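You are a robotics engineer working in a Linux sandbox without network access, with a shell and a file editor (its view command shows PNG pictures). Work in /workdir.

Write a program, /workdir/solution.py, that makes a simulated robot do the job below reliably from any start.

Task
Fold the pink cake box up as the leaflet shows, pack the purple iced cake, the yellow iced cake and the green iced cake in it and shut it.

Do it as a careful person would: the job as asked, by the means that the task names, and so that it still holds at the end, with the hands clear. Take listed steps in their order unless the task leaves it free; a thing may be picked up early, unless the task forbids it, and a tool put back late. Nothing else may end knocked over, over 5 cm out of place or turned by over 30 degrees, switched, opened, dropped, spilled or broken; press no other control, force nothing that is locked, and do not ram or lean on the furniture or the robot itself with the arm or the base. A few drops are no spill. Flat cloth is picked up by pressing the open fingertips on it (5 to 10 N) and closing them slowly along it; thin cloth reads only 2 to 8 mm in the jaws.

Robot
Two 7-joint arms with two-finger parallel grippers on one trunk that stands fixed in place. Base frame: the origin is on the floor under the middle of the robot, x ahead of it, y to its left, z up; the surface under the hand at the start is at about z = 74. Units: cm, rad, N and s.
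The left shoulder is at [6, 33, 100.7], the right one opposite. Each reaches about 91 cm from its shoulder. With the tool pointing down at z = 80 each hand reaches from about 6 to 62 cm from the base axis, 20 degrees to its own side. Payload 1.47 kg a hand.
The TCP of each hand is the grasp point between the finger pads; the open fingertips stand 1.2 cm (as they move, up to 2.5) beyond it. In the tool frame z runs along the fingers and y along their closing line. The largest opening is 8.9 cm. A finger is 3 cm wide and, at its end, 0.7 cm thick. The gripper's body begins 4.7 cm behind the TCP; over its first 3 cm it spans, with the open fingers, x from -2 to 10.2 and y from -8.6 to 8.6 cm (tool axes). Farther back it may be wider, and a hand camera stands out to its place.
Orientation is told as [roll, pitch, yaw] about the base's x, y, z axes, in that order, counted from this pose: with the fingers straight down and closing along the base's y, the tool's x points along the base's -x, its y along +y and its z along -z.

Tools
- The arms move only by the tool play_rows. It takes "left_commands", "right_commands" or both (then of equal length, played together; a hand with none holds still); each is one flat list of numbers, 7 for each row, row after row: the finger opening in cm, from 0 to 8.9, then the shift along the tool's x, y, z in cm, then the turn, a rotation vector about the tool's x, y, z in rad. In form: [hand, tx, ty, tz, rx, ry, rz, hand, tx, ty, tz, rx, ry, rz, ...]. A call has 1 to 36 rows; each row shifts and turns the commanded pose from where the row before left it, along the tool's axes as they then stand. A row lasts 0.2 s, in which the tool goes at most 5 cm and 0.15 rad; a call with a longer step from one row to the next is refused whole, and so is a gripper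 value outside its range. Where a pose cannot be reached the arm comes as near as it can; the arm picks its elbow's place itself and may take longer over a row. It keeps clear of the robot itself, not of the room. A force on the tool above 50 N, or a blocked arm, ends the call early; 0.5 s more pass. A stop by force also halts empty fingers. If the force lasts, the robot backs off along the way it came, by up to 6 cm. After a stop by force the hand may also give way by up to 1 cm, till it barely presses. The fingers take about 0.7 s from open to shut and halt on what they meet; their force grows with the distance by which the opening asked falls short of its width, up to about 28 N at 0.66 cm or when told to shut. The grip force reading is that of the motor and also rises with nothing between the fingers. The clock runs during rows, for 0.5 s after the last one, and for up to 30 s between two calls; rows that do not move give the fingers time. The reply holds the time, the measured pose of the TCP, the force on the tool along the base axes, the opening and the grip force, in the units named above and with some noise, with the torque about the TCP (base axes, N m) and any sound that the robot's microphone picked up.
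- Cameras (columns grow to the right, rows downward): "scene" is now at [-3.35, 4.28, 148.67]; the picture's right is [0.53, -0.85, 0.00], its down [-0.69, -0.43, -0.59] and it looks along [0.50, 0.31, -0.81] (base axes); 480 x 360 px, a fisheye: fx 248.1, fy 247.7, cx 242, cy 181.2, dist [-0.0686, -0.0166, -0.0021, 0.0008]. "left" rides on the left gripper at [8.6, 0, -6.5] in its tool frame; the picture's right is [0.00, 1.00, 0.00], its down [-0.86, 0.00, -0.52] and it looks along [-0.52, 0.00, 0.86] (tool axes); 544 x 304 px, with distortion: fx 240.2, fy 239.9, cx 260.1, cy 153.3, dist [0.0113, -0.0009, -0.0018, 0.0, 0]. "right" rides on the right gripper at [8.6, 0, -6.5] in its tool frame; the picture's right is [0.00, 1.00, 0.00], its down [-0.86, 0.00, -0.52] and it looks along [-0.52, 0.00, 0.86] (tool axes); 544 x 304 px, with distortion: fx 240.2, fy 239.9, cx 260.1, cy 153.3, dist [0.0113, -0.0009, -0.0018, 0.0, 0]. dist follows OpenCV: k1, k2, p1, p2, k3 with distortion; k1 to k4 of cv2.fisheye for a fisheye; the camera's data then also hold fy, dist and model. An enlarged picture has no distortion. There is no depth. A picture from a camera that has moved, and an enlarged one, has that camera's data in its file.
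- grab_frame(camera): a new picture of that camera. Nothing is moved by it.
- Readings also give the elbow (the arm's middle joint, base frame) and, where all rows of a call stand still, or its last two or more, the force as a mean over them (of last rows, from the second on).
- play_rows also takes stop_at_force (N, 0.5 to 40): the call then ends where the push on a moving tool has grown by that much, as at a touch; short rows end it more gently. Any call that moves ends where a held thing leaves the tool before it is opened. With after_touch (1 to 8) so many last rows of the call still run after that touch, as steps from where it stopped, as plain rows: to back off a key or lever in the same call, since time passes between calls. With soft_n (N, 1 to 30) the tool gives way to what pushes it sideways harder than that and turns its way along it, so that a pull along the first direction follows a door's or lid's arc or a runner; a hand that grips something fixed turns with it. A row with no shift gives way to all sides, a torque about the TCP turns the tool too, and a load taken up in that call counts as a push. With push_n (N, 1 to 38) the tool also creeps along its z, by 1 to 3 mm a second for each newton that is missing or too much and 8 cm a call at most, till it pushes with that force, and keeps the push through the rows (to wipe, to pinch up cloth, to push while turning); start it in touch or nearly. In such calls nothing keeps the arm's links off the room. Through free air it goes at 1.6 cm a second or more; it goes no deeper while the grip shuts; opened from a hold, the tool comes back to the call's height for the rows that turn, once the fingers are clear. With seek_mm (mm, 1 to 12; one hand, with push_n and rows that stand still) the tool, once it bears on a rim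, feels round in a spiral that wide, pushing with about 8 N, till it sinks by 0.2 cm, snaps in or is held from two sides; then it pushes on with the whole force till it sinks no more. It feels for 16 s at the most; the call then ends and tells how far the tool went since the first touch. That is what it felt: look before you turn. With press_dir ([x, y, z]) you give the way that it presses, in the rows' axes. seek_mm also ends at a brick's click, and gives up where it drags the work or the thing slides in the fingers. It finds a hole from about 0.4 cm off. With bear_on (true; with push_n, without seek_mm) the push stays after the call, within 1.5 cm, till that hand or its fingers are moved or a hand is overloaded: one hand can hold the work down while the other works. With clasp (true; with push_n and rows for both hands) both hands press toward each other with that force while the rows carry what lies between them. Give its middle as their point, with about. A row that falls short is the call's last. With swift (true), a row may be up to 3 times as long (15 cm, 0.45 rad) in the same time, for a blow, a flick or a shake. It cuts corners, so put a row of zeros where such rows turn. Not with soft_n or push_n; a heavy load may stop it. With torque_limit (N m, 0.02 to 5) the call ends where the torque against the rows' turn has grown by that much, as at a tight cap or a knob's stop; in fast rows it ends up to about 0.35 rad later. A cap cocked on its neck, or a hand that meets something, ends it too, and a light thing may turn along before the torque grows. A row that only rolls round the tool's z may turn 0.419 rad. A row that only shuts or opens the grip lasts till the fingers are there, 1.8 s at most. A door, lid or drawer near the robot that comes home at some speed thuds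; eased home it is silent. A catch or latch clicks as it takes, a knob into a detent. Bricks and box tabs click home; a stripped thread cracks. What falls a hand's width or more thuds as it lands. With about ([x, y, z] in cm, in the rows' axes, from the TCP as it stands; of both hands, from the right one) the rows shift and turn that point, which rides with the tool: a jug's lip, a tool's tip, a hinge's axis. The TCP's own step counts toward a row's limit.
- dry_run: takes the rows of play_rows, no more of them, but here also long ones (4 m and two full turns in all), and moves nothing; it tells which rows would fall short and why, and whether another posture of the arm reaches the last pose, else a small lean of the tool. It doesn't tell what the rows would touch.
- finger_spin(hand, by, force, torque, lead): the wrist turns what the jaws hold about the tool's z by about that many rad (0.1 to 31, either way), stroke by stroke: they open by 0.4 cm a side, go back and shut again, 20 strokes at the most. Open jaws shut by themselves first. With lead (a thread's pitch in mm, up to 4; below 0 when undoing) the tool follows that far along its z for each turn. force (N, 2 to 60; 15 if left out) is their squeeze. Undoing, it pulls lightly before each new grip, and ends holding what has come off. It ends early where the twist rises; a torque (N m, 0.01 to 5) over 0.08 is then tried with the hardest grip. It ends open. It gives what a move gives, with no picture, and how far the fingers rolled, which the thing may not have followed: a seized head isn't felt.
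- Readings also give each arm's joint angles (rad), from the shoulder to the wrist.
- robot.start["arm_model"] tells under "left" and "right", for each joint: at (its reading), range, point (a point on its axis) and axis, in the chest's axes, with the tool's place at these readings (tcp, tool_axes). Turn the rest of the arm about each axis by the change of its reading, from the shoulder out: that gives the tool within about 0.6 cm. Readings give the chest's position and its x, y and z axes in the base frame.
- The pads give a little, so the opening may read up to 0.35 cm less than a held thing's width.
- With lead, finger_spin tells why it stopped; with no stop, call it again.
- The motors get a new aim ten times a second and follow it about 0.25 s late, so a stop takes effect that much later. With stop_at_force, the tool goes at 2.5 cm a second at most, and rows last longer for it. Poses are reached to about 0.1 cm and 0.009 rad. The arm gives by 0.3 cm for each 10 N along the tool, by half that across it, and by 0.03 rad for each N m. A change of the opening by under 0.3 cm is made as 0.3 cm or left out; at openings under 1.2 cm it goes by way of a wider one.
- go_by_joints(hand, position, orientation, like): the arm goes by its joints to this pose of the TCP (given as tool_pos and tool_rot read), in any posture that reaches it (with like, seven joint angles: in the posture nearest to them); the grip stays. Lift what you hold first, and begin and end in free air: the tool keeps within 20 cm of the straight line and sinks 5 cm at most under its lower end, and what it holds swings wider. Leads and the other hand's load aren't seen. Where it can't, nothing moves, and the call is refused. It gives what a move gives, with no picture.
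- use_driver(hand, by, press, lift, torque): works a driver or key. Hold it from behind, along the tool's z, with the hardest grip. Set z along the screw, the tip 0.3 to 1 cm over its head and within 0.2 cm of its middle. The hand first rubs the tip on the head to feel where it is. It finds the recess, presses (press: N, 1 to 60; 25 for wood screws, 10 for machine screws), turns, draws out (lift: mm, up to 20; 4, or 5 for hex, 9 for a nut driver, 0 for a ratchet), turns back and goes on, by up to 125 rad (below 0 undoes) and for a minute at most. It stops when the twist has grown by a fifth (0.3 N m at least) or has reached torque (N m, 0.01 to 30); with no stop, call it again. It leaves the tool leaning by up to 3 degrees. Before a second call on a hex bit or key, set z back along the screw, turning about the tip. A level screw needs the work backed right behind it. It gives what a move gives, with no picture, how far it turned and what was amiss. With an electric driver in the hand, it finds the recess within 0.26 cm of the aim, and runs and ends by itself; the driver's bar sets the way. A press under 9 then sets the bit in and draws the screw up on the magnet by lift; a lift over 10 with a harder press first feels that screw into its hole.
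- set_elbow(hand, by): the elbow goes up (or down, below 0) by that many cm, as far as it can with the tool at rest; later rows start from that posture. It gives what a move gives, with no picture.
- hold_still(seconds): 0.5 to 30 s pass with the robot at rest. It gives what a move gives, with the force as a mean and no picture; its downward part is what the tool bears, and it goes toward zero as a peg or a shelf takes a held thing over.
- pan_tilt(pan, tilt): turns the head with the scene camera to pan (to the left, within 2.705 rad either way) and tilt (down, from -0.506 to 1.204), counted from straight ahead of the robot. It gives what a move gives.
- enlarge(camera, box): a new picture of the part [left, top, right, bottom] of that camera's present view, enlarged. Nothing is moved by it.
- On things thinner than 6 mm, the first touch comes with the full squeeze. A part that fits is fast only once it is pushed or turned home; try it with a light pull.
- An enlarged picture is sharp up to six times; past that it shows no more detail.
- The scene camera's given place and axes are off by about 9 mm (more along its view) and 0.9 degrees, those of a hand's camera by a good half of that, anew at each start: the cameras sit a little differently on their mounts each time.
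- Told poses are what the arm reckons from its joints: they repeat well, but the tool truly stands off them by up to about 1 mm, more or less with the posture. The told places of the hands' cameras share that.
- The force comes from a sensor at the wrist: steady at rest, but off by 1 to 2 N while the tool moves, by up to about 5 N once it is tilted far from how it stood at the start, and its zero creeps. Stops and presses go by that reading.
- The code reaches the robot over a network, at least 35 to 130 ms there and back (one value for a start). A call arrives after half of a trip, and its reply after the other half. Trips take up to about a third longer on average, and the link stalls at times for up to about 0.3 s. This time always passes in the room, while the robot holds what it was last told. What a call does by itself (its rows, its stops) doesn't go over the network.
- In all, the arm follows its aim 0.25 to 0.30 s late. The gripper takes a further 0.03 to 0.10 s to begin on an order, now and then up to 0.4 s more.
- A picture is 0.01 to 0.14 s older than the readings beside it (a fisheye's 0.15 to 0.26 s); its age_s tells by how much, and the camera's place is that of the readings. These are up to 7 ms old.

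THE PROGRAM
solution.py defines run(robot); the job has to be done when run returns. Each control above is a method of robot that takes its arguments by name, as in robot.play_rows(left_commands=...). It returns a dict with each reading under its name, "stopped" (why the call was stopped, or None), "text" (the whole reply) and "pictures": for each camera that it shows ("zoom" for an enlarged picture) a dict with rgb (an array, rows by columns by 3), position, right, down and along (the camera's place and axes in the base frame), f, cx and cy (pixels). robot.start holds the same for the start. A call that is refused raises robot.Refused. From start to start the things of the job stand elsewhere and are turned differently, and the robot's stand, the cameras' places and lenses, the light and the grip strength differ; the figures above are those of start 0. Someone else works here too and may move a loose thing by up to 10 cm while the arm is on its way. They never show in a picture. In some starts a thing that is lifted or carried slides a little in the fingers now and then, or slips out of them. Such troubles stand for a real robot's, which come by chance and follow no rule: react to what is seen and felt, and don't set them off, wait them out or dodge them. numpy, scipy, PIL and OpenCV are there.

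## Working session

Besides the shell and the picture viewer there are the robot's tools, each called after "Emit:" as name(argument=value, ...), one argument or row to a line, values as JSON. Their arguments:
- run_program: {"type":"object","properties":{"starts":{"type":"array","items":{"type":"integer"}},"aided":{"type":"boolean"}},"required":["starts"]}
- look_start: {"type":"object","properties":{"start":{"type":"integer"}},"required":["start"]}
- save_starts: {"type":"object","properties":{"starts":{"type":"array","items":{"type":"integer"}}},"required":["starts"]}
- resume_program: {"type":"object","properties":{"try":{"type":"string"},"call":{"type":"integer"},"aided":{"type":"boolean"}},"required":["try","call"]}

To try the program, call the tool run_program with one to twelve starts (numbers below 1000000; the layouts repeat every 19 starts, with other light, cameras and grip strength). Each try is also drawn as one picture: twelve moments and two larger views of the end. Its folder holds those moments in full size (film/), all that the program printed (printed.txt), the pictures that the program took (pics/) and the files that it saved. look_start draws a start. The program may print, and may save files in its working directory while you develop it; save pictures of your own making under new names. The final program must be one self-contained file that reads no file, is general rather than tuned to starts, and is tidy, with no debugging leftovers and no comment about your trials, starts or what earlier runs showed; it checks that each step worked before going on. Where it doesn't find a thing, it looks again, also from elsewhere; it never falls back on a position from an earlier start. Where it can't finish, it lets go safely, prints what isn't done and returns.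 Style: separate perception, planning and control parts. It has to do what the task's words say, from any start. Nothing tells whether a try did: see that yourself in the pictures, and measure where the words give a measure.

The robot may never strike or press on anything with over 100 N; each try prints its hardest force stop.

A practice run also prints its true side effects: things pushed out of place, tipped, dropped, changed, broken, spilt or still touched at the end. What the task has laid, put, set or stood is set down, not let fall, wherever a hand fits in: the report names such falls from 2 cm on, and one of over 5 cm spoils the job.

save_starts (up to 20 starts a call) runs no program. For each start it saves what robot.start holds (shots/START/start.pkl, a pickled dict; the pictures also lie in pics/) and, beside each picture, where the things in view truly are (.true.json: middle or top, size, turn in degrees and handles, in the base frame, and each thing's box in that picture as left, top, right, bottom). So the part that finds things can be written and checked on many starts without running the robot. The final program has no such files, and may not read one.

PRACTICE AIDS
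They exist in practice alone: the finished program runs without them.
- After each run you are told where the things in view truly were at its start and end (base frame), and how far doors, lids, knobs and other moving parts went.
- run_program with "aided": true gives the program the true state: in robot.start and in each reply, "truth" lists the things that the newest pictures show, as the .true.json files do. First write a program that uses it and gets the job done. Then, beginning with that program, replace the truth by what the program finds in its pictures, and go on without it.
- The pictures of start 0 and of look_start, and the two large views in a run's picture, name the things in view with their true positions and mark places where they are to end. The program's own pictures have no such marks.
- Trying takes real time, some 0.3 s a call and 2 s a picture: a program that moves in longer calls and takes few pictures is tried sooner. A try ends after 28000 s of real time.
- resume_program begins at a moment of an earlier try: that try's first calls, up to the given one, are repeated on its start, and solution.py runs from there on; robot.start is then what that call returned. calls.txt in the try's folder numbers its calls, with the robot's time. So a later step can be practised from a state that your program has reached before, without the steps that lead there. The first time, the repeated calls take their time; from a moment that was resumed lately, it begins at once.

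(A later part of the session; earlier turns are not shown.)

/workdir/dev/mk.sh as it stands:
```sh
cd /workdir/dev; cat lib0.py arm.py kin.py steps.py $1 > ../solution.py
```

```bash
cd /workdir && cat src/p4.py src/dbg.py src/mk.sh
```

```text
# ======================================================================================================
# Control
# ======================================================================================================

class Slipped(Trouble):
    """What the hand carried has left it."""


class Rig:
    """The robot, with poses and forces told in the box's frame."""

    def __init__(self, robot, box):
        self.robot, self.box, self.readings = robot, box, robot.start
        self.clicks, self.wall = 0, np.inf
        self.cameras = {name: Camera(name) for name in (LEFT, RIGHT, SCENE)}
        self.hands = {side: Hand(self, side) for side in (LEFT, RIGHT)}
        self.overview = None

    @property
    def frame(self):
        return self.box.frame

    def local(self, tip, rot=None, gap=None):
        """A pose that is given in the world."""
        return Pose(self.frame.to_local(tip), None if rot is None else self.frame.rot.T @ rot, gap)

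    def call(self, control, **arguments):
        try:
            reply = getattr(self.robot, control)(**arguments)
        except self.robot.Refused as refusal:
            raise Trouble(f'{control} was refused: {refusal}') from None
        if 'left_tool_pos' in reply:
            self.readings = reply
        self.clicks += ''.join(re.findall(r'heard:.*', reply.get('text', ''))).count('click')
        return reply

    def wait(self, seconds):
        self.call('hold_still', seconds=seconds)

    def look(self, name):
        picture = Picture(self.call('grab_frame', camera=name)['pictures'][name], self.cameras[name])
        if name == SCENE:
            self.overview = picture
        return picture

    def zoom(self, points):
        """An enlarged picture from the head camera that holds these points of the world."""
        pixels, size = self.overview.project(points), vec(*self.overview.rgb.shape[1::-1])
        half = size / 2 * min(1, ((np.ptp(pixels, axis=0) + 24) / size).max())
        middle = np.clip((pixels.min(0) + pixels.max(0)) / 2, half, size - half)
        reply = self.call('enlarge', camera=SCENE, box=[*(middle - half).tolist(), *(middle + half).tolist()])
        return Picture(reply['pictures']['zoom'], self.cameras[SCENE])

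    def move(self, ways, step=4.0, swing=0.13, **options):
        """Take each hand through its way points. Returns True if that ended early at a touch."""
        paths = {hand: trace(hand.pose(), poses, step, swing) for hand, poses in ways.items()}
        count, done, restarts = max(map(len, paths.values())), 0, 0
        while done < count:
            rows = range(done, min(count, done + 36))
            commands = {hand.side + '_commands': hand.rows([path[min(i, len(path) - 1)] for i in rows])
                        for hand, path in paths.items()}
            stopped = self.call('play_rows', **commands, **options)['stopped']
            for hand in paths:
                hand.update_aim(bool(stopped) or 'push_n' in options)
            if not stopped:
                done = rows.stop
            elif 'as much as was asked' in stopped:
                return True
            elif 'held thing left' not in stopped or restarts > 4:
                raise Trouble(stopped)
            elif any(hand.grasp for hand in paths):
                raise Slipped(stopped)
            else:
                restarts += 1
                done += int(re.search(r'row (\d+)', stopped).group(1)) - 1
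        return False


class Hand:
    def __init__(self, rig, side):
        self.rig, self.side, self.arm = rig, side, Arm(rig.readings, side)
        self.aim, self.gap = self.tool(), min(8.9, self.read('grip_width'))
        self.grasp, self.strain = None, np.zeros(3)

    def read(self, name):
        return self.rig.readings[f'{self.side}_{name}']

    def tool(self):
        return vec(*self.read('tool_pos')), Rotation.from_euler('xyz', self.read('tool_rot')).as_matrix() @ POINTING_DOWN

    def force(self):
        return self.read('contact_force') @ self.rig.frame.rot

    def pose(self, measured=False):
        (tcp, rot), gap = (self.tool(), self.read('grip_width')) if measured else (self.aim, self.gap)
        return Pose(self.rig.frame.to_local(tcp + tip_length(gap) * rot[:, 2]), self.rig.frame.rot.T @ rot, gap)

    def tool_at(self, pose):
        frame = self.rig.frame
        tip, rot, gap = within_reach(Pose(frame.to_world(pose.tip), frame.rot @ pose.rot, pose.gap), self.arm.shoulder)
        return tip - tip_length(gap) * rot[:, 2], rot

    def rows(self, path):
        """The commands that take the aim along a path."""
        commands = []
        for pose in path:
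            (tcp, rot), self.aim = self.aim, self.tool_at(pose)
            self.gap = float(np.clip(pose.gap, 0, 8.9))
            commands += [self.gap, *((self.aim[0] - tcp) @ rot), *Rotation.from_matrix(rot.T @ self.aim[1]).as_rotvec()]
        return [float(number) for number in commands]

    def update_aim(self, lost):
        """After a stop, a press or a row that fell short, the robot goes on from where the tool is."""
        tcp, rot = self.tool()
        astray = norm(tcp - self.aim[0]) > 0.5 or Rotation.from_matrix(rot.T @ self.aim[1]).magnitude() > 0.04
        if lost or (astray and norm(self.force()) < 2.5):
            self.aim = tcp, rot

    def move(self, *ways, **options):
        return self.rig.move({self: ways}, **options)

    def shift(self, *offset, **options):
        self.move(Pose(self.pose().tip + offset), **options)

    def jump(self, pose, may_flip=True):
        """Go to a pose through free air, in a well-chosen posture. A flipped wrist cannot be stood upright."""
        if pose.gap is not None and abs(pose.gap - self.gap) > 0.2:
            self.move(Pose(gap=pose.gap))
        tcp, rot = self.tool_at(pose._replace(gap=self.gap))
        if norm(tcp - self.aim[0]) < 1 and np.allclose(rot, self.aim[1], atol=0.05):
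            self.move(pose)
            return
        joints = self.arm.posture(tcp, rot, self.read('joint angles'), self.rig.wall, may_flip)
        if joints is None:
            raise Trouble(f'the {self.side} hand does not reach')
        stopped = self.rig.call('go_by_joints', hand=self.side, position=tcp.tolist(), like=joints.tolist(),
                                orientation=Rotation.from_matrix(rot @ POINTING_DOWN).as_euler('xyz').tolist())['stopped']
        self.aim = tcp, rot
        self.update_aim(bool(stopped))
        if stopped:
            raise Trouble(stopped)

    def come_down(self, *ways, force=6):
        if self.move(*ways, step=0.5, stop_at_force=force):
            raise Trouble(f'the {self.side} hand came down on something')

    def touch(self, pose, depth, force=3):
        """From a pose, go down until the fingers touch. Returns the force read before the touch."""
        self.come_down(pose, STAY, STAY)
        idle = self.force()
        if not self.move(Pose(pose.tip - depth * UP), step=0.2, stop_at_force=force):
            raise Trouble(f'the {self.side} hand touched nothing')
        return idle

    def press(self, force, shift=(0, 0, 0)):
        """Press straight down, and keep on pressing until this hand moves again."""
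        pose = self.pose()
        self.move(Pose(pose.tip + shift), STAY, STAY, STAY, step=0.3, push_n=force, bear_on=True,
                  press_dir=(-UP @ pose.rot).tolist())

    def hold_down(self, hold, force=30):
        """Pin the box, and trim the sideways force so that it stays put when the other hand pushes."""
        self.jump(Pose(hold.spot + 12 * UP, hold.rot, 0))
        idle = self.touch(Pose(hold.spot + 1.5 * UP), 1.5)
        self.press(12)
        felt = self.force() - idle
        excess = felt[:2] * force / max(felt[2], 8) - hold.pull
        for _ in range(3):
            shift = vec(*excess, 0) / 16
            self.strain += shift
            self.press(force, shift)
            excess = (self.force() - idle)[:2] - hold.pull
            if norm(excess) < 2:
                break

    def let_up(self):
        """Come off what the hand presses on without dragging it."""
        relaxed, self.strain = self.pose().tip - self.strain, np.zeros(3)
        self.move(Pose(relaxed + 1.4 * UP), Pose(relaxed + 4 * UP), step=0.7)
        self.update_aim(True)
        self.shift(*(5 * UP - 5 * self.pose().rot[:, 2]))

    def foot(self):
        """Where the foot of the carried cake is."""
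        return self.pose().tip - self.grasp.height * UP

    def carry(self, *feet, step=2.5):
        self.move(*[Pose(foot + self.grasp.height * UP) for foot in feet], step=step)

    def withdraw(self):
        """Set down what the hand carries, let go, and back out along the fingers."""
        grasp, self.grasp = self.grasp, None
        if grasp and self.read('gripper_force') > 0.4:
            self.move(Pose(self.pose().tip * (1, 1, 0) + grasp.height * UP), step=0.3, stop_at_force=3)
        if grasp or (self.read('gripper_force') > 5 and self.read('grip_width') > 0.2):
            self.move(Pose(gap=min(8.9, self.read('grip_width') + 2)), STAY, STAY)
        if self.pose().tip[2] < 12:
            self.let_up()

    def look(self):
        self.rig.wait(0.5)
        return self.rig.look(self.side)


# ---- DEBUG (not part of the final program)
import pickle, base64, zlib, time, traceback, sys
_print=print; _t=open('trace.txt','w',buffering=1) if __name__!='__main__' else None; _f=open('dbg.txt','w',buffering=1) if __name__!='__main__' else None
def print(*a,**k):
    _print(*a,**{**k,'file':_f})
    if str(a[0]).startswith(('Could','Not done','The box','END')): _print(*a)
np.set_printoptions(precision=2, suppress=True, linewidth=200)
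TN={'near side':'left side','far side':'right side','near front ear':'left front ear','far front ear':'right front ear','near back ear':'left back ear','far back ear':'right back ear','near wing':'left lid wing','far wing':'right lid wing','flap':'lid flap'}
AB={'right side':'RS','left side':'LS','right front ear':'RFE','left front ear':'LFE','right back ear':'RBE','left back ear':'LBE','front wall':'FW','wall top':'WT','inner wall':'IW','back wall':'BW','lid':'LID','left lid wing':'LW','right lid wing':'RW','lid flap':'FL'}
G={'n':0,'truth':{},'job':None,'fit':None,'log':[]}
def T(): return f"[{G['n']} {G['job'].rig.readings['time']:.0f}s]"
def angs(only=None): return ' '.join(f"{v}={G['truth'][k]['now']:.0f}" for k,v in AB.items() if k in G['truth'] and (not only or v in only.split()) and abs(G['truth'][k]['now'])>0.5)
def boxerr(f):
    t=G['truth'].get('pink cake box')
    return f"at {f.origin} {f.yaw:.1f}"+(f" err {f.origin[:2]-t['centre'][:2]} {wrap(f.yaw-t['yaw']):.1f}" if t else '')
_call=Rig.call
def call(self,control,**a):
    G['n']+=1; r=_call(self,control,**a)
    for t in r.get('truth') or []: G['truth'][t['name'].replace('pink cake box ','')]=t
    for ln in r.get('text','').split('\n'):
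        if 'heard' in ln: print('   ',T(),ln)
    if r.get('stopped') and 'as much as was asked' not in r['stopped']: print('    STOP',T(),r['stopped'])
    for h in (LEFT,RIGHT):
        if h+'_contact_force' in r and norm(r[h+'_contact_force'])>40: print('    FORCE',T(),h,r[h+'_contact_force'])
    if control=='play_rows':
        for h in (LEFT,RIGHT):
            if h+'_commands' in a:
                H=self.hands[h]; m=H.pose(True); _print(T(),h[0],len(a[h+'_commands'])//7,m.tip,'d',m.tip-H.pose().tip,'g',round(m.gap,2),H.read('gripper_force'),'F',H.force(),'|',angs(TRACE),'|',np.array(H.read('joint angles')),H.read('elbow'),file=_t)
    if control in('play_rows','go_by_joints') and r['left_elbow'][1]>self.wall-13 and ('left_commands' in a or a.get('hand')==LEFT): print('    ELBOW',T(),control[0],len(a.get('left_commands',[]))//7,r['left_elbow'],round(self.wall),np.array(r['left_joint angles']))
    if control=='go_by_joints':
        e=np.abs(np.array(r[a['hand']+'_joint angles'])-a['like']).max()
        if e>0.5: print('    posture',T(),np.array(a['like']),r[a['hand']+'_joint angles'])
    return r
Rig.call=call
_ua=Hand.update_aim
def ua(self,lost):
    a=self.aim; _ua(self,lost)
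    if not lost and self.aim is not a: print('    SHORT',T(),self.side,self.aim[0]-a[0],round(Rotation.from_matrix(a[1].T@self.aim[1]).magnitude(),3),self.read('joint angles'))
Hand.update_aim=ua
def record(kind,box,pictures,**k):
    if KEEP: G['log'].append(dict(kind=kind,n=G['n'],frame=(*box.frame.origin,box.frame.yaw),angles=dict(box.angles),loose=set(box.loose),truth=dict(G['truth']),
        pics=[(p.camera.name,p.camera.cast.copy(),p.camera.error.copy(),{**p.data,'rgb':cv2.imencode('.png',np.asarray(p.data['rgb']))[1]}) for p in pictures],**k))
_fit=fit_box
def fit_box(box,pictures,calibrate=False,reaches=(1.2,0.5,0.3)):
    record('fit',box,pictures,calibrate=calibrate,reaches=reaches)
    r=_fit(box,pictures,calibrate,reaches); print('    fit',T(),''.join(p.camera.name[0] for p in pictures),f'{r[0]:.2f}/{r[1]}',boxerr(box.frame))
    if calibrate: print('      ',*[f"{c.name[0]} {np.degrees(c.error[:3])} {c.error[3:]} {c.cast}" for c in G['job'].rig.cameras.values()])
    return r
_mc=measure_crease
def measure_crease(box,pictures,name,lo,hi):
    record('crease',box,pictures,name=name,lo=lo,hi=hi)
    a=_mc(box,pictures,name,lo,hi); t=G['truth'].get(TN.get(name,name)); print('    crease',name,a,'true',t and t['now']); return a
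measure_crease=measure_crease
_sc=Job.see_cake
def sc(self,colour,pictures,near,reach):
    record('cake',self.box,pictures if reach<20 or colour=='purple' else [],colour=colour,near=near,reach=reach)
    r=_sc(self,colour,pictures,near,reach); c=self.cakes.get(colour); t=G['truth'].get(colour+' iced cake')
    if not r or reach<20 or (t and norm(c.centre[:2]-t['centre'][:2])>1): print('    cake',T(),colour,len(pictures),*((c.centre[:2],round(c.yaw),round(c.misfit,2)) if r else ('NONE',)),*(('err',c.centre[:2]-t['centre'][:2],round(wrap(c.yaw-t['yaw'],-90,180)),t['tilt']) if r and t else (t and t['centre'],)))
    return r
Job.see_cake=sc
_is=shows_cake
def shows_cake(picture,colour,point):
    record('share',G['job'].box,[picture],colour=colour,point=point)
    r=_is(picture,colour,point); t=G['truth'].get(colour+' iced cake'); print('    share',T(),colour,int(r),*((t['centre']-point,t['yaw'],t['tilt']) if t else ()),[G['job'].rig.readings[h+'_gripper_force'] for h in (LEFT,RIGHT)]); return r
_mt=Job.map_table
def mt(self,pictures):
    record('table',self.box,pictures); _mt(self,pictures); t=self.table; print('    table',vec(t.front,t.far,t.right,t.left))
Job.map_table=mt
_hd=Hand.hold_down
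def hd(self,*a,**k): _hd(self,*a,**k); print('    hold',T(),self.force(),self.strain)
Hand.hold_down=hd
_touch=Hand.touch
def touch(self,*a,**k):
    r=_touch(self,*a,**k)
    if VERBOSE: print('    touch',T(),self.side[0],self.pose(True).tip,self.force()-r)
    return r
Hand.touch=touch
def state(job):
    r=job.rig
    return base64.b64encode(zlib.compress(pickle.dumps(dict(n=G['n'],start={k:START[k] for k in('arm_model','chest position','chest axes')},frame=(*job.box.frame.origin,job.box.frame.yaw),angles=job.box.angles,loose=job.box.loose,
        cams={k:vars(c) for k,c in r.cameras.items()},wall=r.wall,hands={k:(h.aim,h.gap,h.strain) for k,h in r.hands.items()},readings={k:v for k,v in r.readings.items() if k not in('pictures','truth','arm_model')},
        cakes={k:tuple(c) for k,c in job.cakes.items()},goal=job.goal and tuple(job.goal.origin),hold=[k for k,v in globals().items() if v is job.hold and v is not None],
        table=job.table and {**vars(job.table),'grid':job.table.grid[::4,::4].astype('f4'),'room':job.table.room[::4,::4].round(1).astype('f2')},overview=r.overview and {**r.overview.data,'rgb':None})))).decode()
def restore(robot,s):
    s=pickle.loads(zlib.decompress(base64.b64decode(s))); robot.start={**s['readings'],**s['start']}; job=Job(robot); r=job.rig; G['n']=s['n']
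    job.box.frame=Frame(*s['frame']); job.box.angles=s['angles']; job.box.loose=s['loose']; r.wall=s['wall']
    for k,c in s['cams'].items(): vars(r.cameras[k]).update(c)
    for k,h in s['hands'].items(): r.hands[k].aim,r.hands[k].gap,r.hands[k].strain=h
    job.cakes={k:Cake(*c) for k,c in s['cakes'].items()}; job.goal=s['goal'] and Frame(*s['goal']); job.hold=globals()[s['hold'][0]] if s['hold'] else None
    if s['table']:
        job.table=Table.__new__(Table); vars(job.table).update(s['table'])
        for k in('grid','room'): setattr(job.table,k,getattr(job.table,k).astype(float).repeat(4,0).repeat(4,1))
    if s['overview']: r.overview=Picture({**s['overview'],'rgb':np.zeros((360,480,3),'u1')},r.cameras[SCENE])
    return job
def run(robot):
    global START
    STATE=STATES and min(STATES,key=lambda s:abs(pickle.loads(zlib.decompress(base64.b64decode(s)))['readings']['time']-robot.start['time']))
    job=restore(robot,STATE) if STATE else Job(robot); START=robot.start; G['job']=job; t0=time.time()
    steps=job.steps(); persist=job.persist; Job.ATTEMPTS=TRIES
    def p(title,*a):
        i=[s[0] for s in steps].index(title); open(f'state{i}.txt','w').write(state(job))
        print(f'STEP {i}',T(),title,f'real {time.time()-t0:.0f} cpu {time.process_time():.0f}'); r=persist(title,*a); print('   =',angs()); return r
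    job.persist=p; job.steps=lambda: steps[FIRST:LAST]
    try: (EXTRA(job) if EXTRA else job.run())
    except Exception: traceback.print_exc(file=sys.stdout); traceback.print_exc(file=_f)
    print('END',T(),f'real {time.time()-t0:.0f}')
    if KEEP: pickle.dump(G['log'],open('log.pkl','wb'))
STATES=[]; TRACE=None; FIRST=0; LAST=None; KEEP=True; VERBOSE=True; TRIES=Job.ATTEMPTS; EXTRA=None
#!/bin/bash
# mk.sh            -> final ; mk.sh dbg 'PYCODE' ; mk.sh resume 'RUN RUN..' STEP 'PYCODE'
cd /workdir/src; cat p1.py p2.py p3.py p4.py p5.py > ../solution.py
if [ "$1" = dbg ]; then cat dbg.py >> ../solution.py; echo "$2" >> ../solution.py; fi
if [ "$1" = resume ]; then cat dbg.py >> ../solution.py
 for r in $2; do echo "STATES.append('$(cat ../runs/$r/state$3.txt)'); FIRST=$3" >> ../solution.py; echo $r $(grep "^STEP $3 " ../runs/$r/dbg.txt); done; echo "$4" >> ../solution.py; fi
python3 -m pyflakes ../solution.py 2>/dev/null | head; python3 -c "exec(open('/workdir/solution.py').read())"; wc -l ../solution.py
```

```bash
cd /workdir && cat src/p2.py
```

```text
# ======================================================================================================
# Perception
# ======================================================================================================

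# Colours as (log red/green, log blue/green), once a camera's cast is taken off.
PINK = vec(0.33, 0.0)
ICING = {'purple': ((0.09, 0.12), (0.5, 0.7)), 'yellow': ((-0.06, -1.6), (0.32, -0.38)),
         'green': ((-0.7, -1.0), (-0.13, -0.18))}      # lowest and highest, in light and in shade
ICING_LOW, ICING_HIGH = 1.1, 2.3
EDGE, FACE = 120, 240   # grey levels in a drawing of the box

Cake = namedtuple('Cake', 'centre yaw misfit')


class Camera:
    """What has been learnt about a camera: its colour cast, and its error (turn, shift, swelling of edges)."""

    def __init__(self, name):
        self.name = name
        self.cast = np.zeros(2)
        self.error = np.zeros(7)
        self.spread = vec(*[0.016] * 3, *[0.9] * 3, 0.5) * (1.0 if name == SCENE else 0.6)


class Picture:
    def __init__(self, data, camera):
        self.data, self.camera = data, camera
        self.rgb = cv2.GaussianBlur(np.asarray(data['rgb'], np.float32), (0, 0), 0.7)
        self.axes = vec(data['right'], data['down'], data['along']).T
        self.mount = np.eye(3) if camera.name == SCENE else self.axes

    @property
    def eye(self):
        return self.data['position'] + self.mount @ self.camera.error[3:6]

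    def project(self, points):
        axes = Rotation.from_rotvec(self.mount @ self.camera.error[:3]).as_matrix() @ self.axes
        x, y, z = np.moveaxis((points - self.eye) @ axes, -1, 0)
        z = np.maximum(z, 0.3 * np.hypot(x, y) + 1e-6)
        a, b, k = x / z, y / z, self.data.get('dist')
        r2 = a * a + b * b + 1e-12
        if self.data.get('model') == 'fisheye':
            t = np.arctan(np.sqrt(r2))
            gain = t * np.polyval([*k[::-1], 1], t * t) / np.sqrt(r2)
            a, b = a * gain, b * gain
        elif k is not None:
            gain = np.polyval([k[4], k[1], k[0], 1], r2)
            a, b = (a * gain + 2 * k[2] * a * b + k[3] * (r2 + 2 * a * a),
                    b * gain + 2 * k[3] * a * b + k[2] * (r2 + 2 * b * b))
        focal = self.data['f']
        return np.stack([focal * a + self.data['cx'], self.data.get('fy', focal) * b + self.data['cy']], -1)

    def colours(self, pixels=None):
        """Colours without the cast, at a 2-D array of pixels or of the whole picture; black outside it."""
        rgb = self.rgb if pixels is None else cv2.remap(self.rgb, pixels.astype(np.float32), None, cv2.INTER_LINEAR)
        return rgb / np.exp(vec(self.camera.cast[0], 0, self.camera.cast[1]))

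    def colours_at(self, points):
        return self.colours(self.project(points))


def tint(rgb):
    return np.log((rgb[..., ::2] + 4) / (rgb[..., 1:2] + 4))


def is_card(rgb):
    redness, blueness = np.moveaxis(tint(rgb), -1, 0)
    return (redness > 0.14) & (blueness > -0.25)


def is_table(rgb):
    redness, blueness = np.moveaxis(tint(rgb), -1, 0)
    return (blueness - redness > 0.2) & (redness < -0.03) & (blueness > 0.03)


def plan_view(centre, half_x, half_y, cell):
    """A level grid of points round a centre; rows run along y, columns along x."""
    x, y = np.meshgrid(np.arange(-half_x, half_x + cell / 2, cell), np.arange(-half_y, half_y + cell / 2, cell))
    return centre + np.stack([x, y, 0 * x], -1)


def fill(image, corners, value):
    hull = cv2.convexHull(np.round(np.clip(corners, -4000, 4000) * 16).astype(np.int32).reshape(-1, 2))
    cv2.fillConvexPoly(image, hull, value, cv2.LINE_AA, 4)


def silhouette(picture, box):
    mask = np.zeros(picture.rgb.shape[:2], np.uint8)
    for slab in box.slabs().values():
        fill(mask, picture.project(slab), 255)
    return mask


def covered(mask, pixels):
    return cv2.remap(mask, pixels.astype(np.float32), None, cv2.INTER_NEAREST) > 127


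# ------------------------------------------------------------------------------------------ the box

def search_box(picture, box):
    """Match the box's shape over the whole table; returns the best frame and how well it fits (0 to 1)."""
    cell, reach, (x, y, z) = 0.5, 36, box.frame.origin
    grid = plan_view(vec(50, 10, z), 70, 85, cell)
    rgb = picture.colours_at(grid)
    card = (is_card(rgb) & (tint(rgb)[..., 1] < 0.3)).astype(np.float32)
    table = is_table(rgb).astype(np.float32)
    trial, best = Box(None), (-np.inf, box.frame)
    trial.angles = box.angles
    for yaw in range(-180, 180, 4):
        trial.frame = Frame(x, y, z, yaw)
        shape = np.zeros((int(2 * reach / cell) + 1,) * 2, np.uint8)
        for slab in trial.slabs().values():
            sight = slab - picture.eye
            shadow = picture.eye + sight * (z - picture.eye[2]) / sight[..., 2:]
            fill(shape, ((shadow - trial.frame.origin)[..., :2] + reach) / cell, 255)
        shape = (shape > 127).astype(np.float32)
        ring = cv2.dilate(shape, np.ones((9, 9))) - shape
        score = (cv2.filter2D(card - table, -1, shape) - cv2.filter2D(card, -1, ring)) / shape.sum()
        row, column = np.unravel_index(score.argmax(), score.shape)
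        if score[row, column] > best[0]:
            best = (score[row, column], Frame(*grid[row, column], yaw))
    return best[1], best[0]


def learn_cast(picture, box):
    """Take the camera's colour cast from the flat blank."""
    rgb = picture.colours_at(box.frame.to_world(plan_view(MIDDLE, 6, 16, 1)))
    card = is_card(rgb)
    if card.sum() > 60:
        picture.camera.cast = picture.camera.cast + np.median(tint(rgb)[card], 0) - PINK


def rim_points(box):
    """Points along the edges of the firm panels (box frame), with the edge's direction, the way out of the
    panel, the panel's normal and whether the edge is a crease."""
    rows = []
    for name, (rot, shift) in fold_up(box.angles).items():
        if not box.is_firm(name):
            continue
        outline = PANELS[name].outline
        creases = [p for n, p in PANELS.items() if p.parent and name in (n, p.parent)]
        for start, end in zip(outline, np.roll(outline, -1, 0)):
            length = norm(end - start)
            along = (end - start) / length
            out = np.cross(along, UP)
            out *= np.sign(out @ (start - outline.mean(0)))
            crease = any(abs(((start + end) / 2 - p.hinge) @ p.outward) < 0.01 for p in creases)
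            rows += [[rot @ (start + along * s) + shift, rot @ along, rot @ out, rot @ UP, crease * UP]
                     for s in np.arange(0.45, length - 0.3, 0.5)]
    return np.array(rows).transpose(1, 0, 2)


class Outline:
    """The places where one picture shows card meeting table, each paired with a point of the box."""

    def __init__(self, picture, box, rim, reach):
        points, along, out, face, crease = rim
        world, rot = box.frame.to_world(points), box.frame.rot
        sight = world - picture.eye
        across = np.cross(sight, along @ rot.T)
        across /= norm(across)[:, None]
        across *= np.sign(np.sum(across * (out @ rot.T), 1))[:, None]
        face = face @ rot.T
        swell = -HALF * np.sign(np.sum(face * sight, 1)) * np.sum(face * across, 1)
        swell = np.where(crease[:, 2] > 0, HALF, np.maximum(swell, 0.3 * swell))
        world = world + across * swell[:, None]
        pixels = picture.project(world)
        tangent = picture.project(world + 0.1 * along @ rot.T) - pixels
        normal = tangent[:, ::-1] * (1, -1) / (norm(tangent)[:, None] + 1e-9)
        scale = np.sum((picture.project(world + 0.1 * across) - pixels) * normal, 1) / 0.1
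        normal *= np.sign(scale)[:, None]
        clear = 2.5 + np.abs(scale)[:, None, None] * vec(0.15, 0.5)[:, None]
        free = ~covered(silhouette(picture, box), pixels[:, None] + clear * normal[:, None]).any(1)
        free &= (sight @ picture.axes[:, 2] > 0.5 * norm(sight))
        free &= np.all((pixels > 4) & (pixels < vec(*picture.rgb.shape[1::-1]) - 5), 1)
        self.picture, self.points = picture, box.frame.to_local(world[free])
        self.normal, self.seen, self.misses = normal[free], pixels[free], 0
        if free.any():
            self._find_edges(reach * np.median(np.abs(scale[free])))

    def _find_edges(self, reach):
        """Search along each normal, in half pixels, for card on the inside and table on the outside."""
        gap, count = 7, int(2 * reach) + 2
        steps = np.arange(-count - gap, count + gap + 1) / 2
        rgb = self.picture.colours(self.seen[:, None] + steps[:, None] * self.normal[:, None])
        card, table, redness = is_card(rgb), is_table(rgb), rgb[..., 0] - 1.06 * rgb[..., 1]
        valid = card[:, :-2 * gap] & table[:, 2 * gap:]
        drop = np.where(valid, (redness[:, :-4] - redness[:, 4:])[:, gap - 2:2 - gap], 0)
        first = drop.argmax(1)
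        window = np.take_along_axis(redness, first[:, None] + np.arange(2 * gap + 1), 1)
        inside, outside = window[:, :2].mean(1, keepdims=True), window[:, -2:].mean(1, keepdims=True)
        share = np.clip((window - outside) / np.maximum(inside - outside, 1), 0, 1).sum(1)
        offset = steps[first] + (share - 0.5) / 2
        found = drop.max(1) > 2
        self.misses = int(np.sum(~found & (table[:, :gap].all(1) | card[:, -gap:].all(1))))
        self.seen = (self.seen + offset[:, None] * self.normal)[found]
        self.points, self.normal = self.points[found], self.normal[found]

    def residuals(self, frame):
        pixels = self.picture.project(frame.to_world(self.points))
        return np.sum((pixels - self.seen) * self.normal, 1) + self.picture.camera.error[6]


def fit_box(box, pictures, calibrate=False, reaches=(1.2, 0.5, 0.3)):
    """Move the box's frame onto its outline in the pictures; with calibrate, fit the cameras' errors too.
    Returns the share of the outline that agrees, and its length in points."""
    cameras = list(dict.fromkeys(p.camera for p in pictures)) if calibrate else []
    state = np.concatenate([box.frame.origin, [box.frame.yaw]] + [c.error for c in cameras])
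    prior = np.concatenate([state[:4], np.zeros(7 * len(cameras))])
    spread = np.concatenate([(2, 2, 1e-4, 5)] + [c.spread for c in cameras])
    rim = rim_points(box)
    trust = 0.05 if calibrate else 1.0      # neighbouring points err alike, and must not outvote the mounts

    def residuals(values):
        box.frame = Frame(*values[:4])
        for i, camera in enumerate(cameras):
            camera.error = values[4 + 7 * i:11 + 7 * i]
        return np.concatenate([outline.residuals(box.frame) for outline in outlines])

    for reach in reaches:
        outlines = [Outline(picture, box, rim, reach) for picture in pictures]
        for _ in range(5):
            misfit = residuals(state)
            slope = np.stack([residuals(state + 1e-4 * step) - misfit for step in np.eye(len(state))], 1) / 1e-4
            weight = trust / (1 + (misfit / (2.5 * reach)) ** 2)
            state = state - np.linalg.solve(slope.T @ (weight[:, None] * slope) + np.diag(spread ** -2.0),
                                            slope.T @ (weight * misfit) + (state - prior) / spread ** 2)
        misfit = residuals(state)
    agreeing = int(np.sum(np.abs(misfit) < 2.5))
    return agreeing / max(1, len(misfit) + sum(outline.misses for outline in outlines)), agreeing


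def draw_box(picture, slabs):
    """The box as the picture should show it: the card's faces and cut edges on a black table."""
    image, eye = np.zeros(picture.rgb.shape[:2], np.uint8), picture.eye
    for slab in sorted(slabs.values(), key=lambda s: 10 * s[..., 2].mean() - norm(s.mean((0, 1)) - eye)):
        pixels = picture.project(slab)
        fill(image, pixels, EDGE)
        fill(image, pixels[norm(slab.mean(1) - eye).argmin()], FACE)
    return image


def shape_misfit(box, pictures):
    """A function that tells how unlike the pictures the box looks with some of its angles changed. It should be
    red on the card's faces, and have the pattern of the flutes on its cut edges."""
    seen = []
    for picture in pictures:
        rgb = picture.colours()
        other = cv2.morphologyEx((~is_card(rgb) & ~is_table(rgb)).astype(np.uint8), cv2.MORPH_OPEN, np.ones((7, 7)))
        pattern = np.sqrt(np.abs(cv2.cornerMinEigenVal(np.sqrt(picture.rgb.mean(-1)), 5, 3)))
        seen.append((np.interp(tint(rgb)[..., 0], (-0.1, 0.28), (0, FACE)).astype(np.float32),
                     1 - cv2.dilate(other, np.ones((5, 5))), np.clip(600 * (pattern - 0.15), 0, 300)))

    def misfit(changes):
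        slabs, total = box.slabs({**box.angles, **changes}), 0
        for picture, (redness, usable, flutes) in zip(pictures, seen):
            drawn = draw_box(picture, slabs)
            total += np.sum(np.abs(drawn - redness) * usable) - np.sum(flutes[drawn == EDGE])
        return total

    return misfit


def measure_crease(box, pictures, name, lowest, highest):
    misfit = shape_misfit(box, pictures)
    rough = min(np.arange(lowest, highest + 1, 2.0), key=lambda angle: misfit({name: angle}))
    return min(rough + np.arange(-1.5, 2, 0.5), key=lambda angle: misfit({name: angle}))


def is_rolled(box, pictures):
    """Whether the inner wall hangs over inward rather than standing up from the front wall."""
    shapes = [{'front wall': wall, 'wall top': top, 'inner wall': inner} for wall in (40, 46, 52, 58, 90)
              for top, inner in ((5, 0), (20, 0), (38, 2), (42, 35), (45, 58), (55, 75), (81, 98))]
    return min(shapes, key=shape_misfit(box, pictures))['inner wall'] > 20


# ---------------------------------------------------------------------------------------- the cakes

def icing_mask(rgb, colour):
    shade, (lowest, highest) = tint(rgb), ICING[colour]
    mask = np.all((shade > lowest) & (shade < highest), -1) & (rgb.max(-1) > 24)
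    if colour == 'purple':      # card in the table's blue light is nearly purple, but stays redder
        mask &= shade[..., 0] - shade[..., 1] < 0.16
    mask = cv2.morphologyEx(mask.astype(np.uint8), cv2.MORPH_CLOSE, np.ones((5, 5)))
    return cv2.morphologyEx(mask, cv2.MORPH_OPEN, np.ones((5, 5)))


def find_cakes(picture, colour, near, reach):
    """The ovals of that icing within reach of a point on the table that stand free on table or card."""
    cell, middle = 0.1 if reach < 20 else 0.2, (ICING_LOW + ICING_HIGH) / 2
    grid = plan_view(near + middle * UP, reach, reach, cell)
    rgb = picture.colours_at(grid)
    ground = is_table(rgb) | (is_card(rgb) & (tint(rgb)[..., 1] > -0.15))
    bearings = np.arange(0, 360, 10)
    normals = np.stack([cos(bearings), sin(bearings)], 1)
    waves = np.column_stack([normals, cos(2 * bearings), sin(2 * bearings), np.ones(len(bearings))])
    found = []
    for contour in cv2.findContours(icing_mask(rgb, colour), cv2.RETR_EXTERNAL, cv2.CHAIN_APPROX_NONE)[0]:
        if not 11 < cv2.contourArea(contour) * cell ** 2 < 34:
            continue
        edge = grid[contour[:, 0, 1], contour[:, 0, 0]]
        sight = edge.mean(0) - picture.eye
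        smear = sight[:2] / sight[2] * (ICING_HIGH - ICING_LOW) / 2
        support = (edge[:, :2] @ normals.T).max(0) - np.abs(normals @ smear)
        x, y, c, s, radius = shape = np.linalg.lstsq(waves, support, rcond=None)[0]
        misfit = np.std(support - waves @ shape) + abs(radius - 2.5) + abs(np.hypot(c, s) - 0.4)
        ring = np.abs(norm(grid[..., :2] - (x, y)) - 4.8) < 0.5
        if misfit < 0.85 and ground[ring].mean() > 0.45:
            found.append(Cake(vec(x, y, near[2]), heading(c, s) / 2, misfit))
    return found


def shows_cake(picture, colour, foot):
    """Whether that icing is seen where a cake standing at the point has it. The side counts as well as the top,
    which is glossy and may mirror the room."""
    rim = [foot + 1.9 * level(bearing) + z * UP for bearing in range(0, 360, 30) for z in (1.5, ICING_HIGH)]
    outline = np.zeros(picture.rgb.shape[:2], np.uint8)
    fill(outline, picture.project(vec(*rim)), 255)
    return np.sum(icing_mask(picture.colours(), colour) * outline) > 0.25 * np.sum(outline)


# ---------------------------------------------------------------------------------------- the table

class Table:
    """The free table top as the pictures show it, and how far it reaches to each side of the blank."""
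    CELL = 0.25

    def __init__(self, pictures, box, cakes):
        middle = box.frame.to_world(MIDDLE)
        self.grid = grid = plan_view(middle, 60, 70, self.CELL)
        free = np.zeros(grid.shape[:2], np.uint8)
        for slab in box.slabs().values():
            fill(free, (slab - grid[0, 0])[..., :2] / self.CELL, 1)
        free = cv2.dilate(free, np.ones((9, 9))) > 0
        for cake in cakes:
            free |= norm(grid - cake.centre) < 5
        for picture in pictures:
            rgb = picture.colours_at(grid)
            table = is_table(rgb)
            if table.any():
                free |= table & (rgb[..., 2] > 0.55 * np.percentile(rgb[table, 2], 70))
        blocked = cv2.morphologyEx((~free).astype(np.uint8), cv2.MORPH_OPEN, np.ones((5, 5)))
        self.room = cv2.distanceTransform(1 - blocked, cv2.DIST_L2, 5) * self.CELL
        x, y = grid[0, :, 0], grid[:, 0, 1]
        self.front, self.far = self._run(x, middle[0], blocked[np.abs(y - middle[1]) < 12].sum(0))
        self.right, self.left = self._run(y, middle[1], blocked[:, (x > self.front + 3) & (x < self.far - 3)].sum(1))
        self.wall = self.left + 1

    def _run(self, places, start, blocked):
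        ends = places[blocked * self.CELL > 3]
        return ends[ends < start].max(initial=places[0]), ends[ends > start].min(initial=places[-1])

    def free_spots(self, radius):
        return self.grid[::4, ::4][self.room[::4, ::4] > radius]
```

```bash
cd /workdir && grep -n "^STEP\|^   =\|Could\|STOP\|FORCE" runs/064_start31/dbg.txt | cut -c1-220 | tail -50; cat dev/tr.py; ls runs/064_start31 | head -30
```

```text
1:STEP 0 [0 0s] find the blank and the cakes real 0 cpu 1
9:   = 
10:STEP 1 [38 57s] slide the blank into place real 101 cpu 16
43:   = 
44:STEP 2 [225 334s] fold the near side real 421 cpu 28
52:   = LS=94 LFE=-39 LBE=-39
53:STEP 3 [263 401s] fold the far side real 502 cpu 32
62:   = RS=93 LS=94 RFE=-37 LFE=-39 RBE=-37 LBE=-39
63:STEP 4 [304 479s] fold the far back ear real 606 cpu 37
67:   = RS=86 LS=94 RFE=-37 LFE=-38 RBE=84 LBE=-38
68:STEP 5 [316 505s] fold the near back ear real 639 cpu 39
72:   = RS=86 LS=88 RFE=-37 LFE=-38 RBE=84 LBE=85
73:STEP 6 [327 528s] fold the far front ear real 669 cpu 41
80:   = RS=88 LS=88 RFE=88 LFE=-38 RBE=84 LBE=85
81:STEP 7 [353 578s] fold the near front ear real 726 cpu 44
85:   = RS=88 LS=88 RFE=88 LFE=89 RBE=84 LBE=85
86:STEP 8 [364 603s] raise the front wall real 760 cpu 46
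90:   = RS=88 LS=88 RFE=88 LFE=89 RBE=84 LBE=85 FW=37 WT=12 IW=1
91:STEP 9 [382 638s] roll the inner wall over the ears real 806 cpu 47
95:   = RS=92 LS=92 RFE=90 LFE=90 RBE=84 LBE=85 FW=89 WT=80 IW=99
96:STEP 10 [412 700s] fold the near wing real 893 cpu 49
103:   = RS=92 LS=92 RFE=90 LFE=90 RBE=84 LBE=85 FW=89 WT=80 IW=99 LW=91
104:STEP 11 [450 772s] fold the far wing real 986 cpu 52
111:   = RS=92 LS=92 RFE=90 LFE=90 RBE=84 LBE=85 FW=89 WT=80 IW=98 LW=91 RW=92
112:STEP 12 [487 839s] fold the flap real 1064 cpu 54
119:   = RS=92 LS=92 RFE=90 LFE=90 RBE=84 LBE=85 FW=89 WT=80 IW=98 LW=91 RW=92 FL=66
120:STEP 13 [524 897s] raise the back wall real 1133 cpu 57
125:   = RS=90 LS=91 RFE=90 LFE=90 RBE=86 LBE=87 FW=89 WT=81 IW=98 BW=46 LID=6 LW=91 RW=92 FL=66
126:STEP 14 [549 955s] pack the purple cake real 1202 cpu 59
131:    STOP [566 974s] stopped in row 5 (left hand): the held thing left the tool; the commanded pose is now the measured one
135:   = RS=90 LS=91 RFE=90 LFE=90 RBE=86 LBE=87 FW=89 WT=81 IW=98 BW=46 LID=6 LW=91 RW=92 FL=66
136:STEP 15 [580 998s] pack the yellow cake real 1246 cpu 60
144:   = RS=90 LS=91 RFE=90 LFE=90 RBE=86 LBE=87 FW=89 WT=81 IW=98 BW=46 LID=6 LW=91 RW=92 FL=66
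145:STEP 16 [610 1037s] pack the green cake real 1282 cpu 61
153:   = RS=90 LS=91 RFE=90 LFE=90 RBE=86 LBE=87 FW=89 WT=81 IW=98 BW=46 LID=6 LW=91 RW=92 FL=66
154:STEP 17 [640 1069s] shut the lid real 1312 cpu 62
156:Could not shut the lid: the lid jams
158:Could not shut the lid: the lid jams
160:    STOP [692 1180s] stopped in row 35 (left hand): the force on the tool passed its limit at 56 N (the readings are from after the stop); the commanded pose is now the measured one
161:Could not shut the lid: stopped in row 35 (left hand): the force on the tool passed its limit at 56 N (the readings are from after the stop); the commanded pose is now the measured one
164:    STOP [706 1210s] stopped in row 35 (left hand): the force on the tool passed its limit at 55 N (the readings are from after the stop); the commanded pose is now the measured one
165:Could not shut the lid: stopped in row 35 (left hand): the force on the tool passed its limit at 55 N (the readings are from after the stop); the commanded pose is now the measured one
166:   = RS=90 LS=91 RFE=90 LFE=90 RBE=87 LBE=87 FW=89 WT=82 IW=97 BW=73 LID=45 LW=88 RW=89 FL=66
import sys,re
# tr.py RUN first last [angles]
r,a,z=sys.argv[1],int(sys.argv[2]),int(sys.argv[3]); names=(sys.argv[4] if len(sys.argv)>4 else 'RS LS RFE LFE FW WT IW').split()
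for l in open(f'/workdir/runs/{r}/trace.txt'):
    n=int(l[1:].split()[0])
    if a<=n<=z:
        p=l.split('|'); print(re.sub(r' +',' ',re.sub(r'\d+s\]',']',p[0])+' '.join(x for x in p[1].split() if x.split('=')[0] in names)).replace('[ ','['))
calls.txt
dbg.txt
film
film.png
log.pkl
pics
printed.txt
solution.py
state0.txt
state1.txt
state10.txt
state11.txt
state12.txt
state13.txt
state14.txt
state15.txt
state16.txt
state17.txt
state2.txt
state3.txt
state4.txt
state5.txt
state6.txt
state7.txt
state8.txt
state9.txt
trace.txt
```

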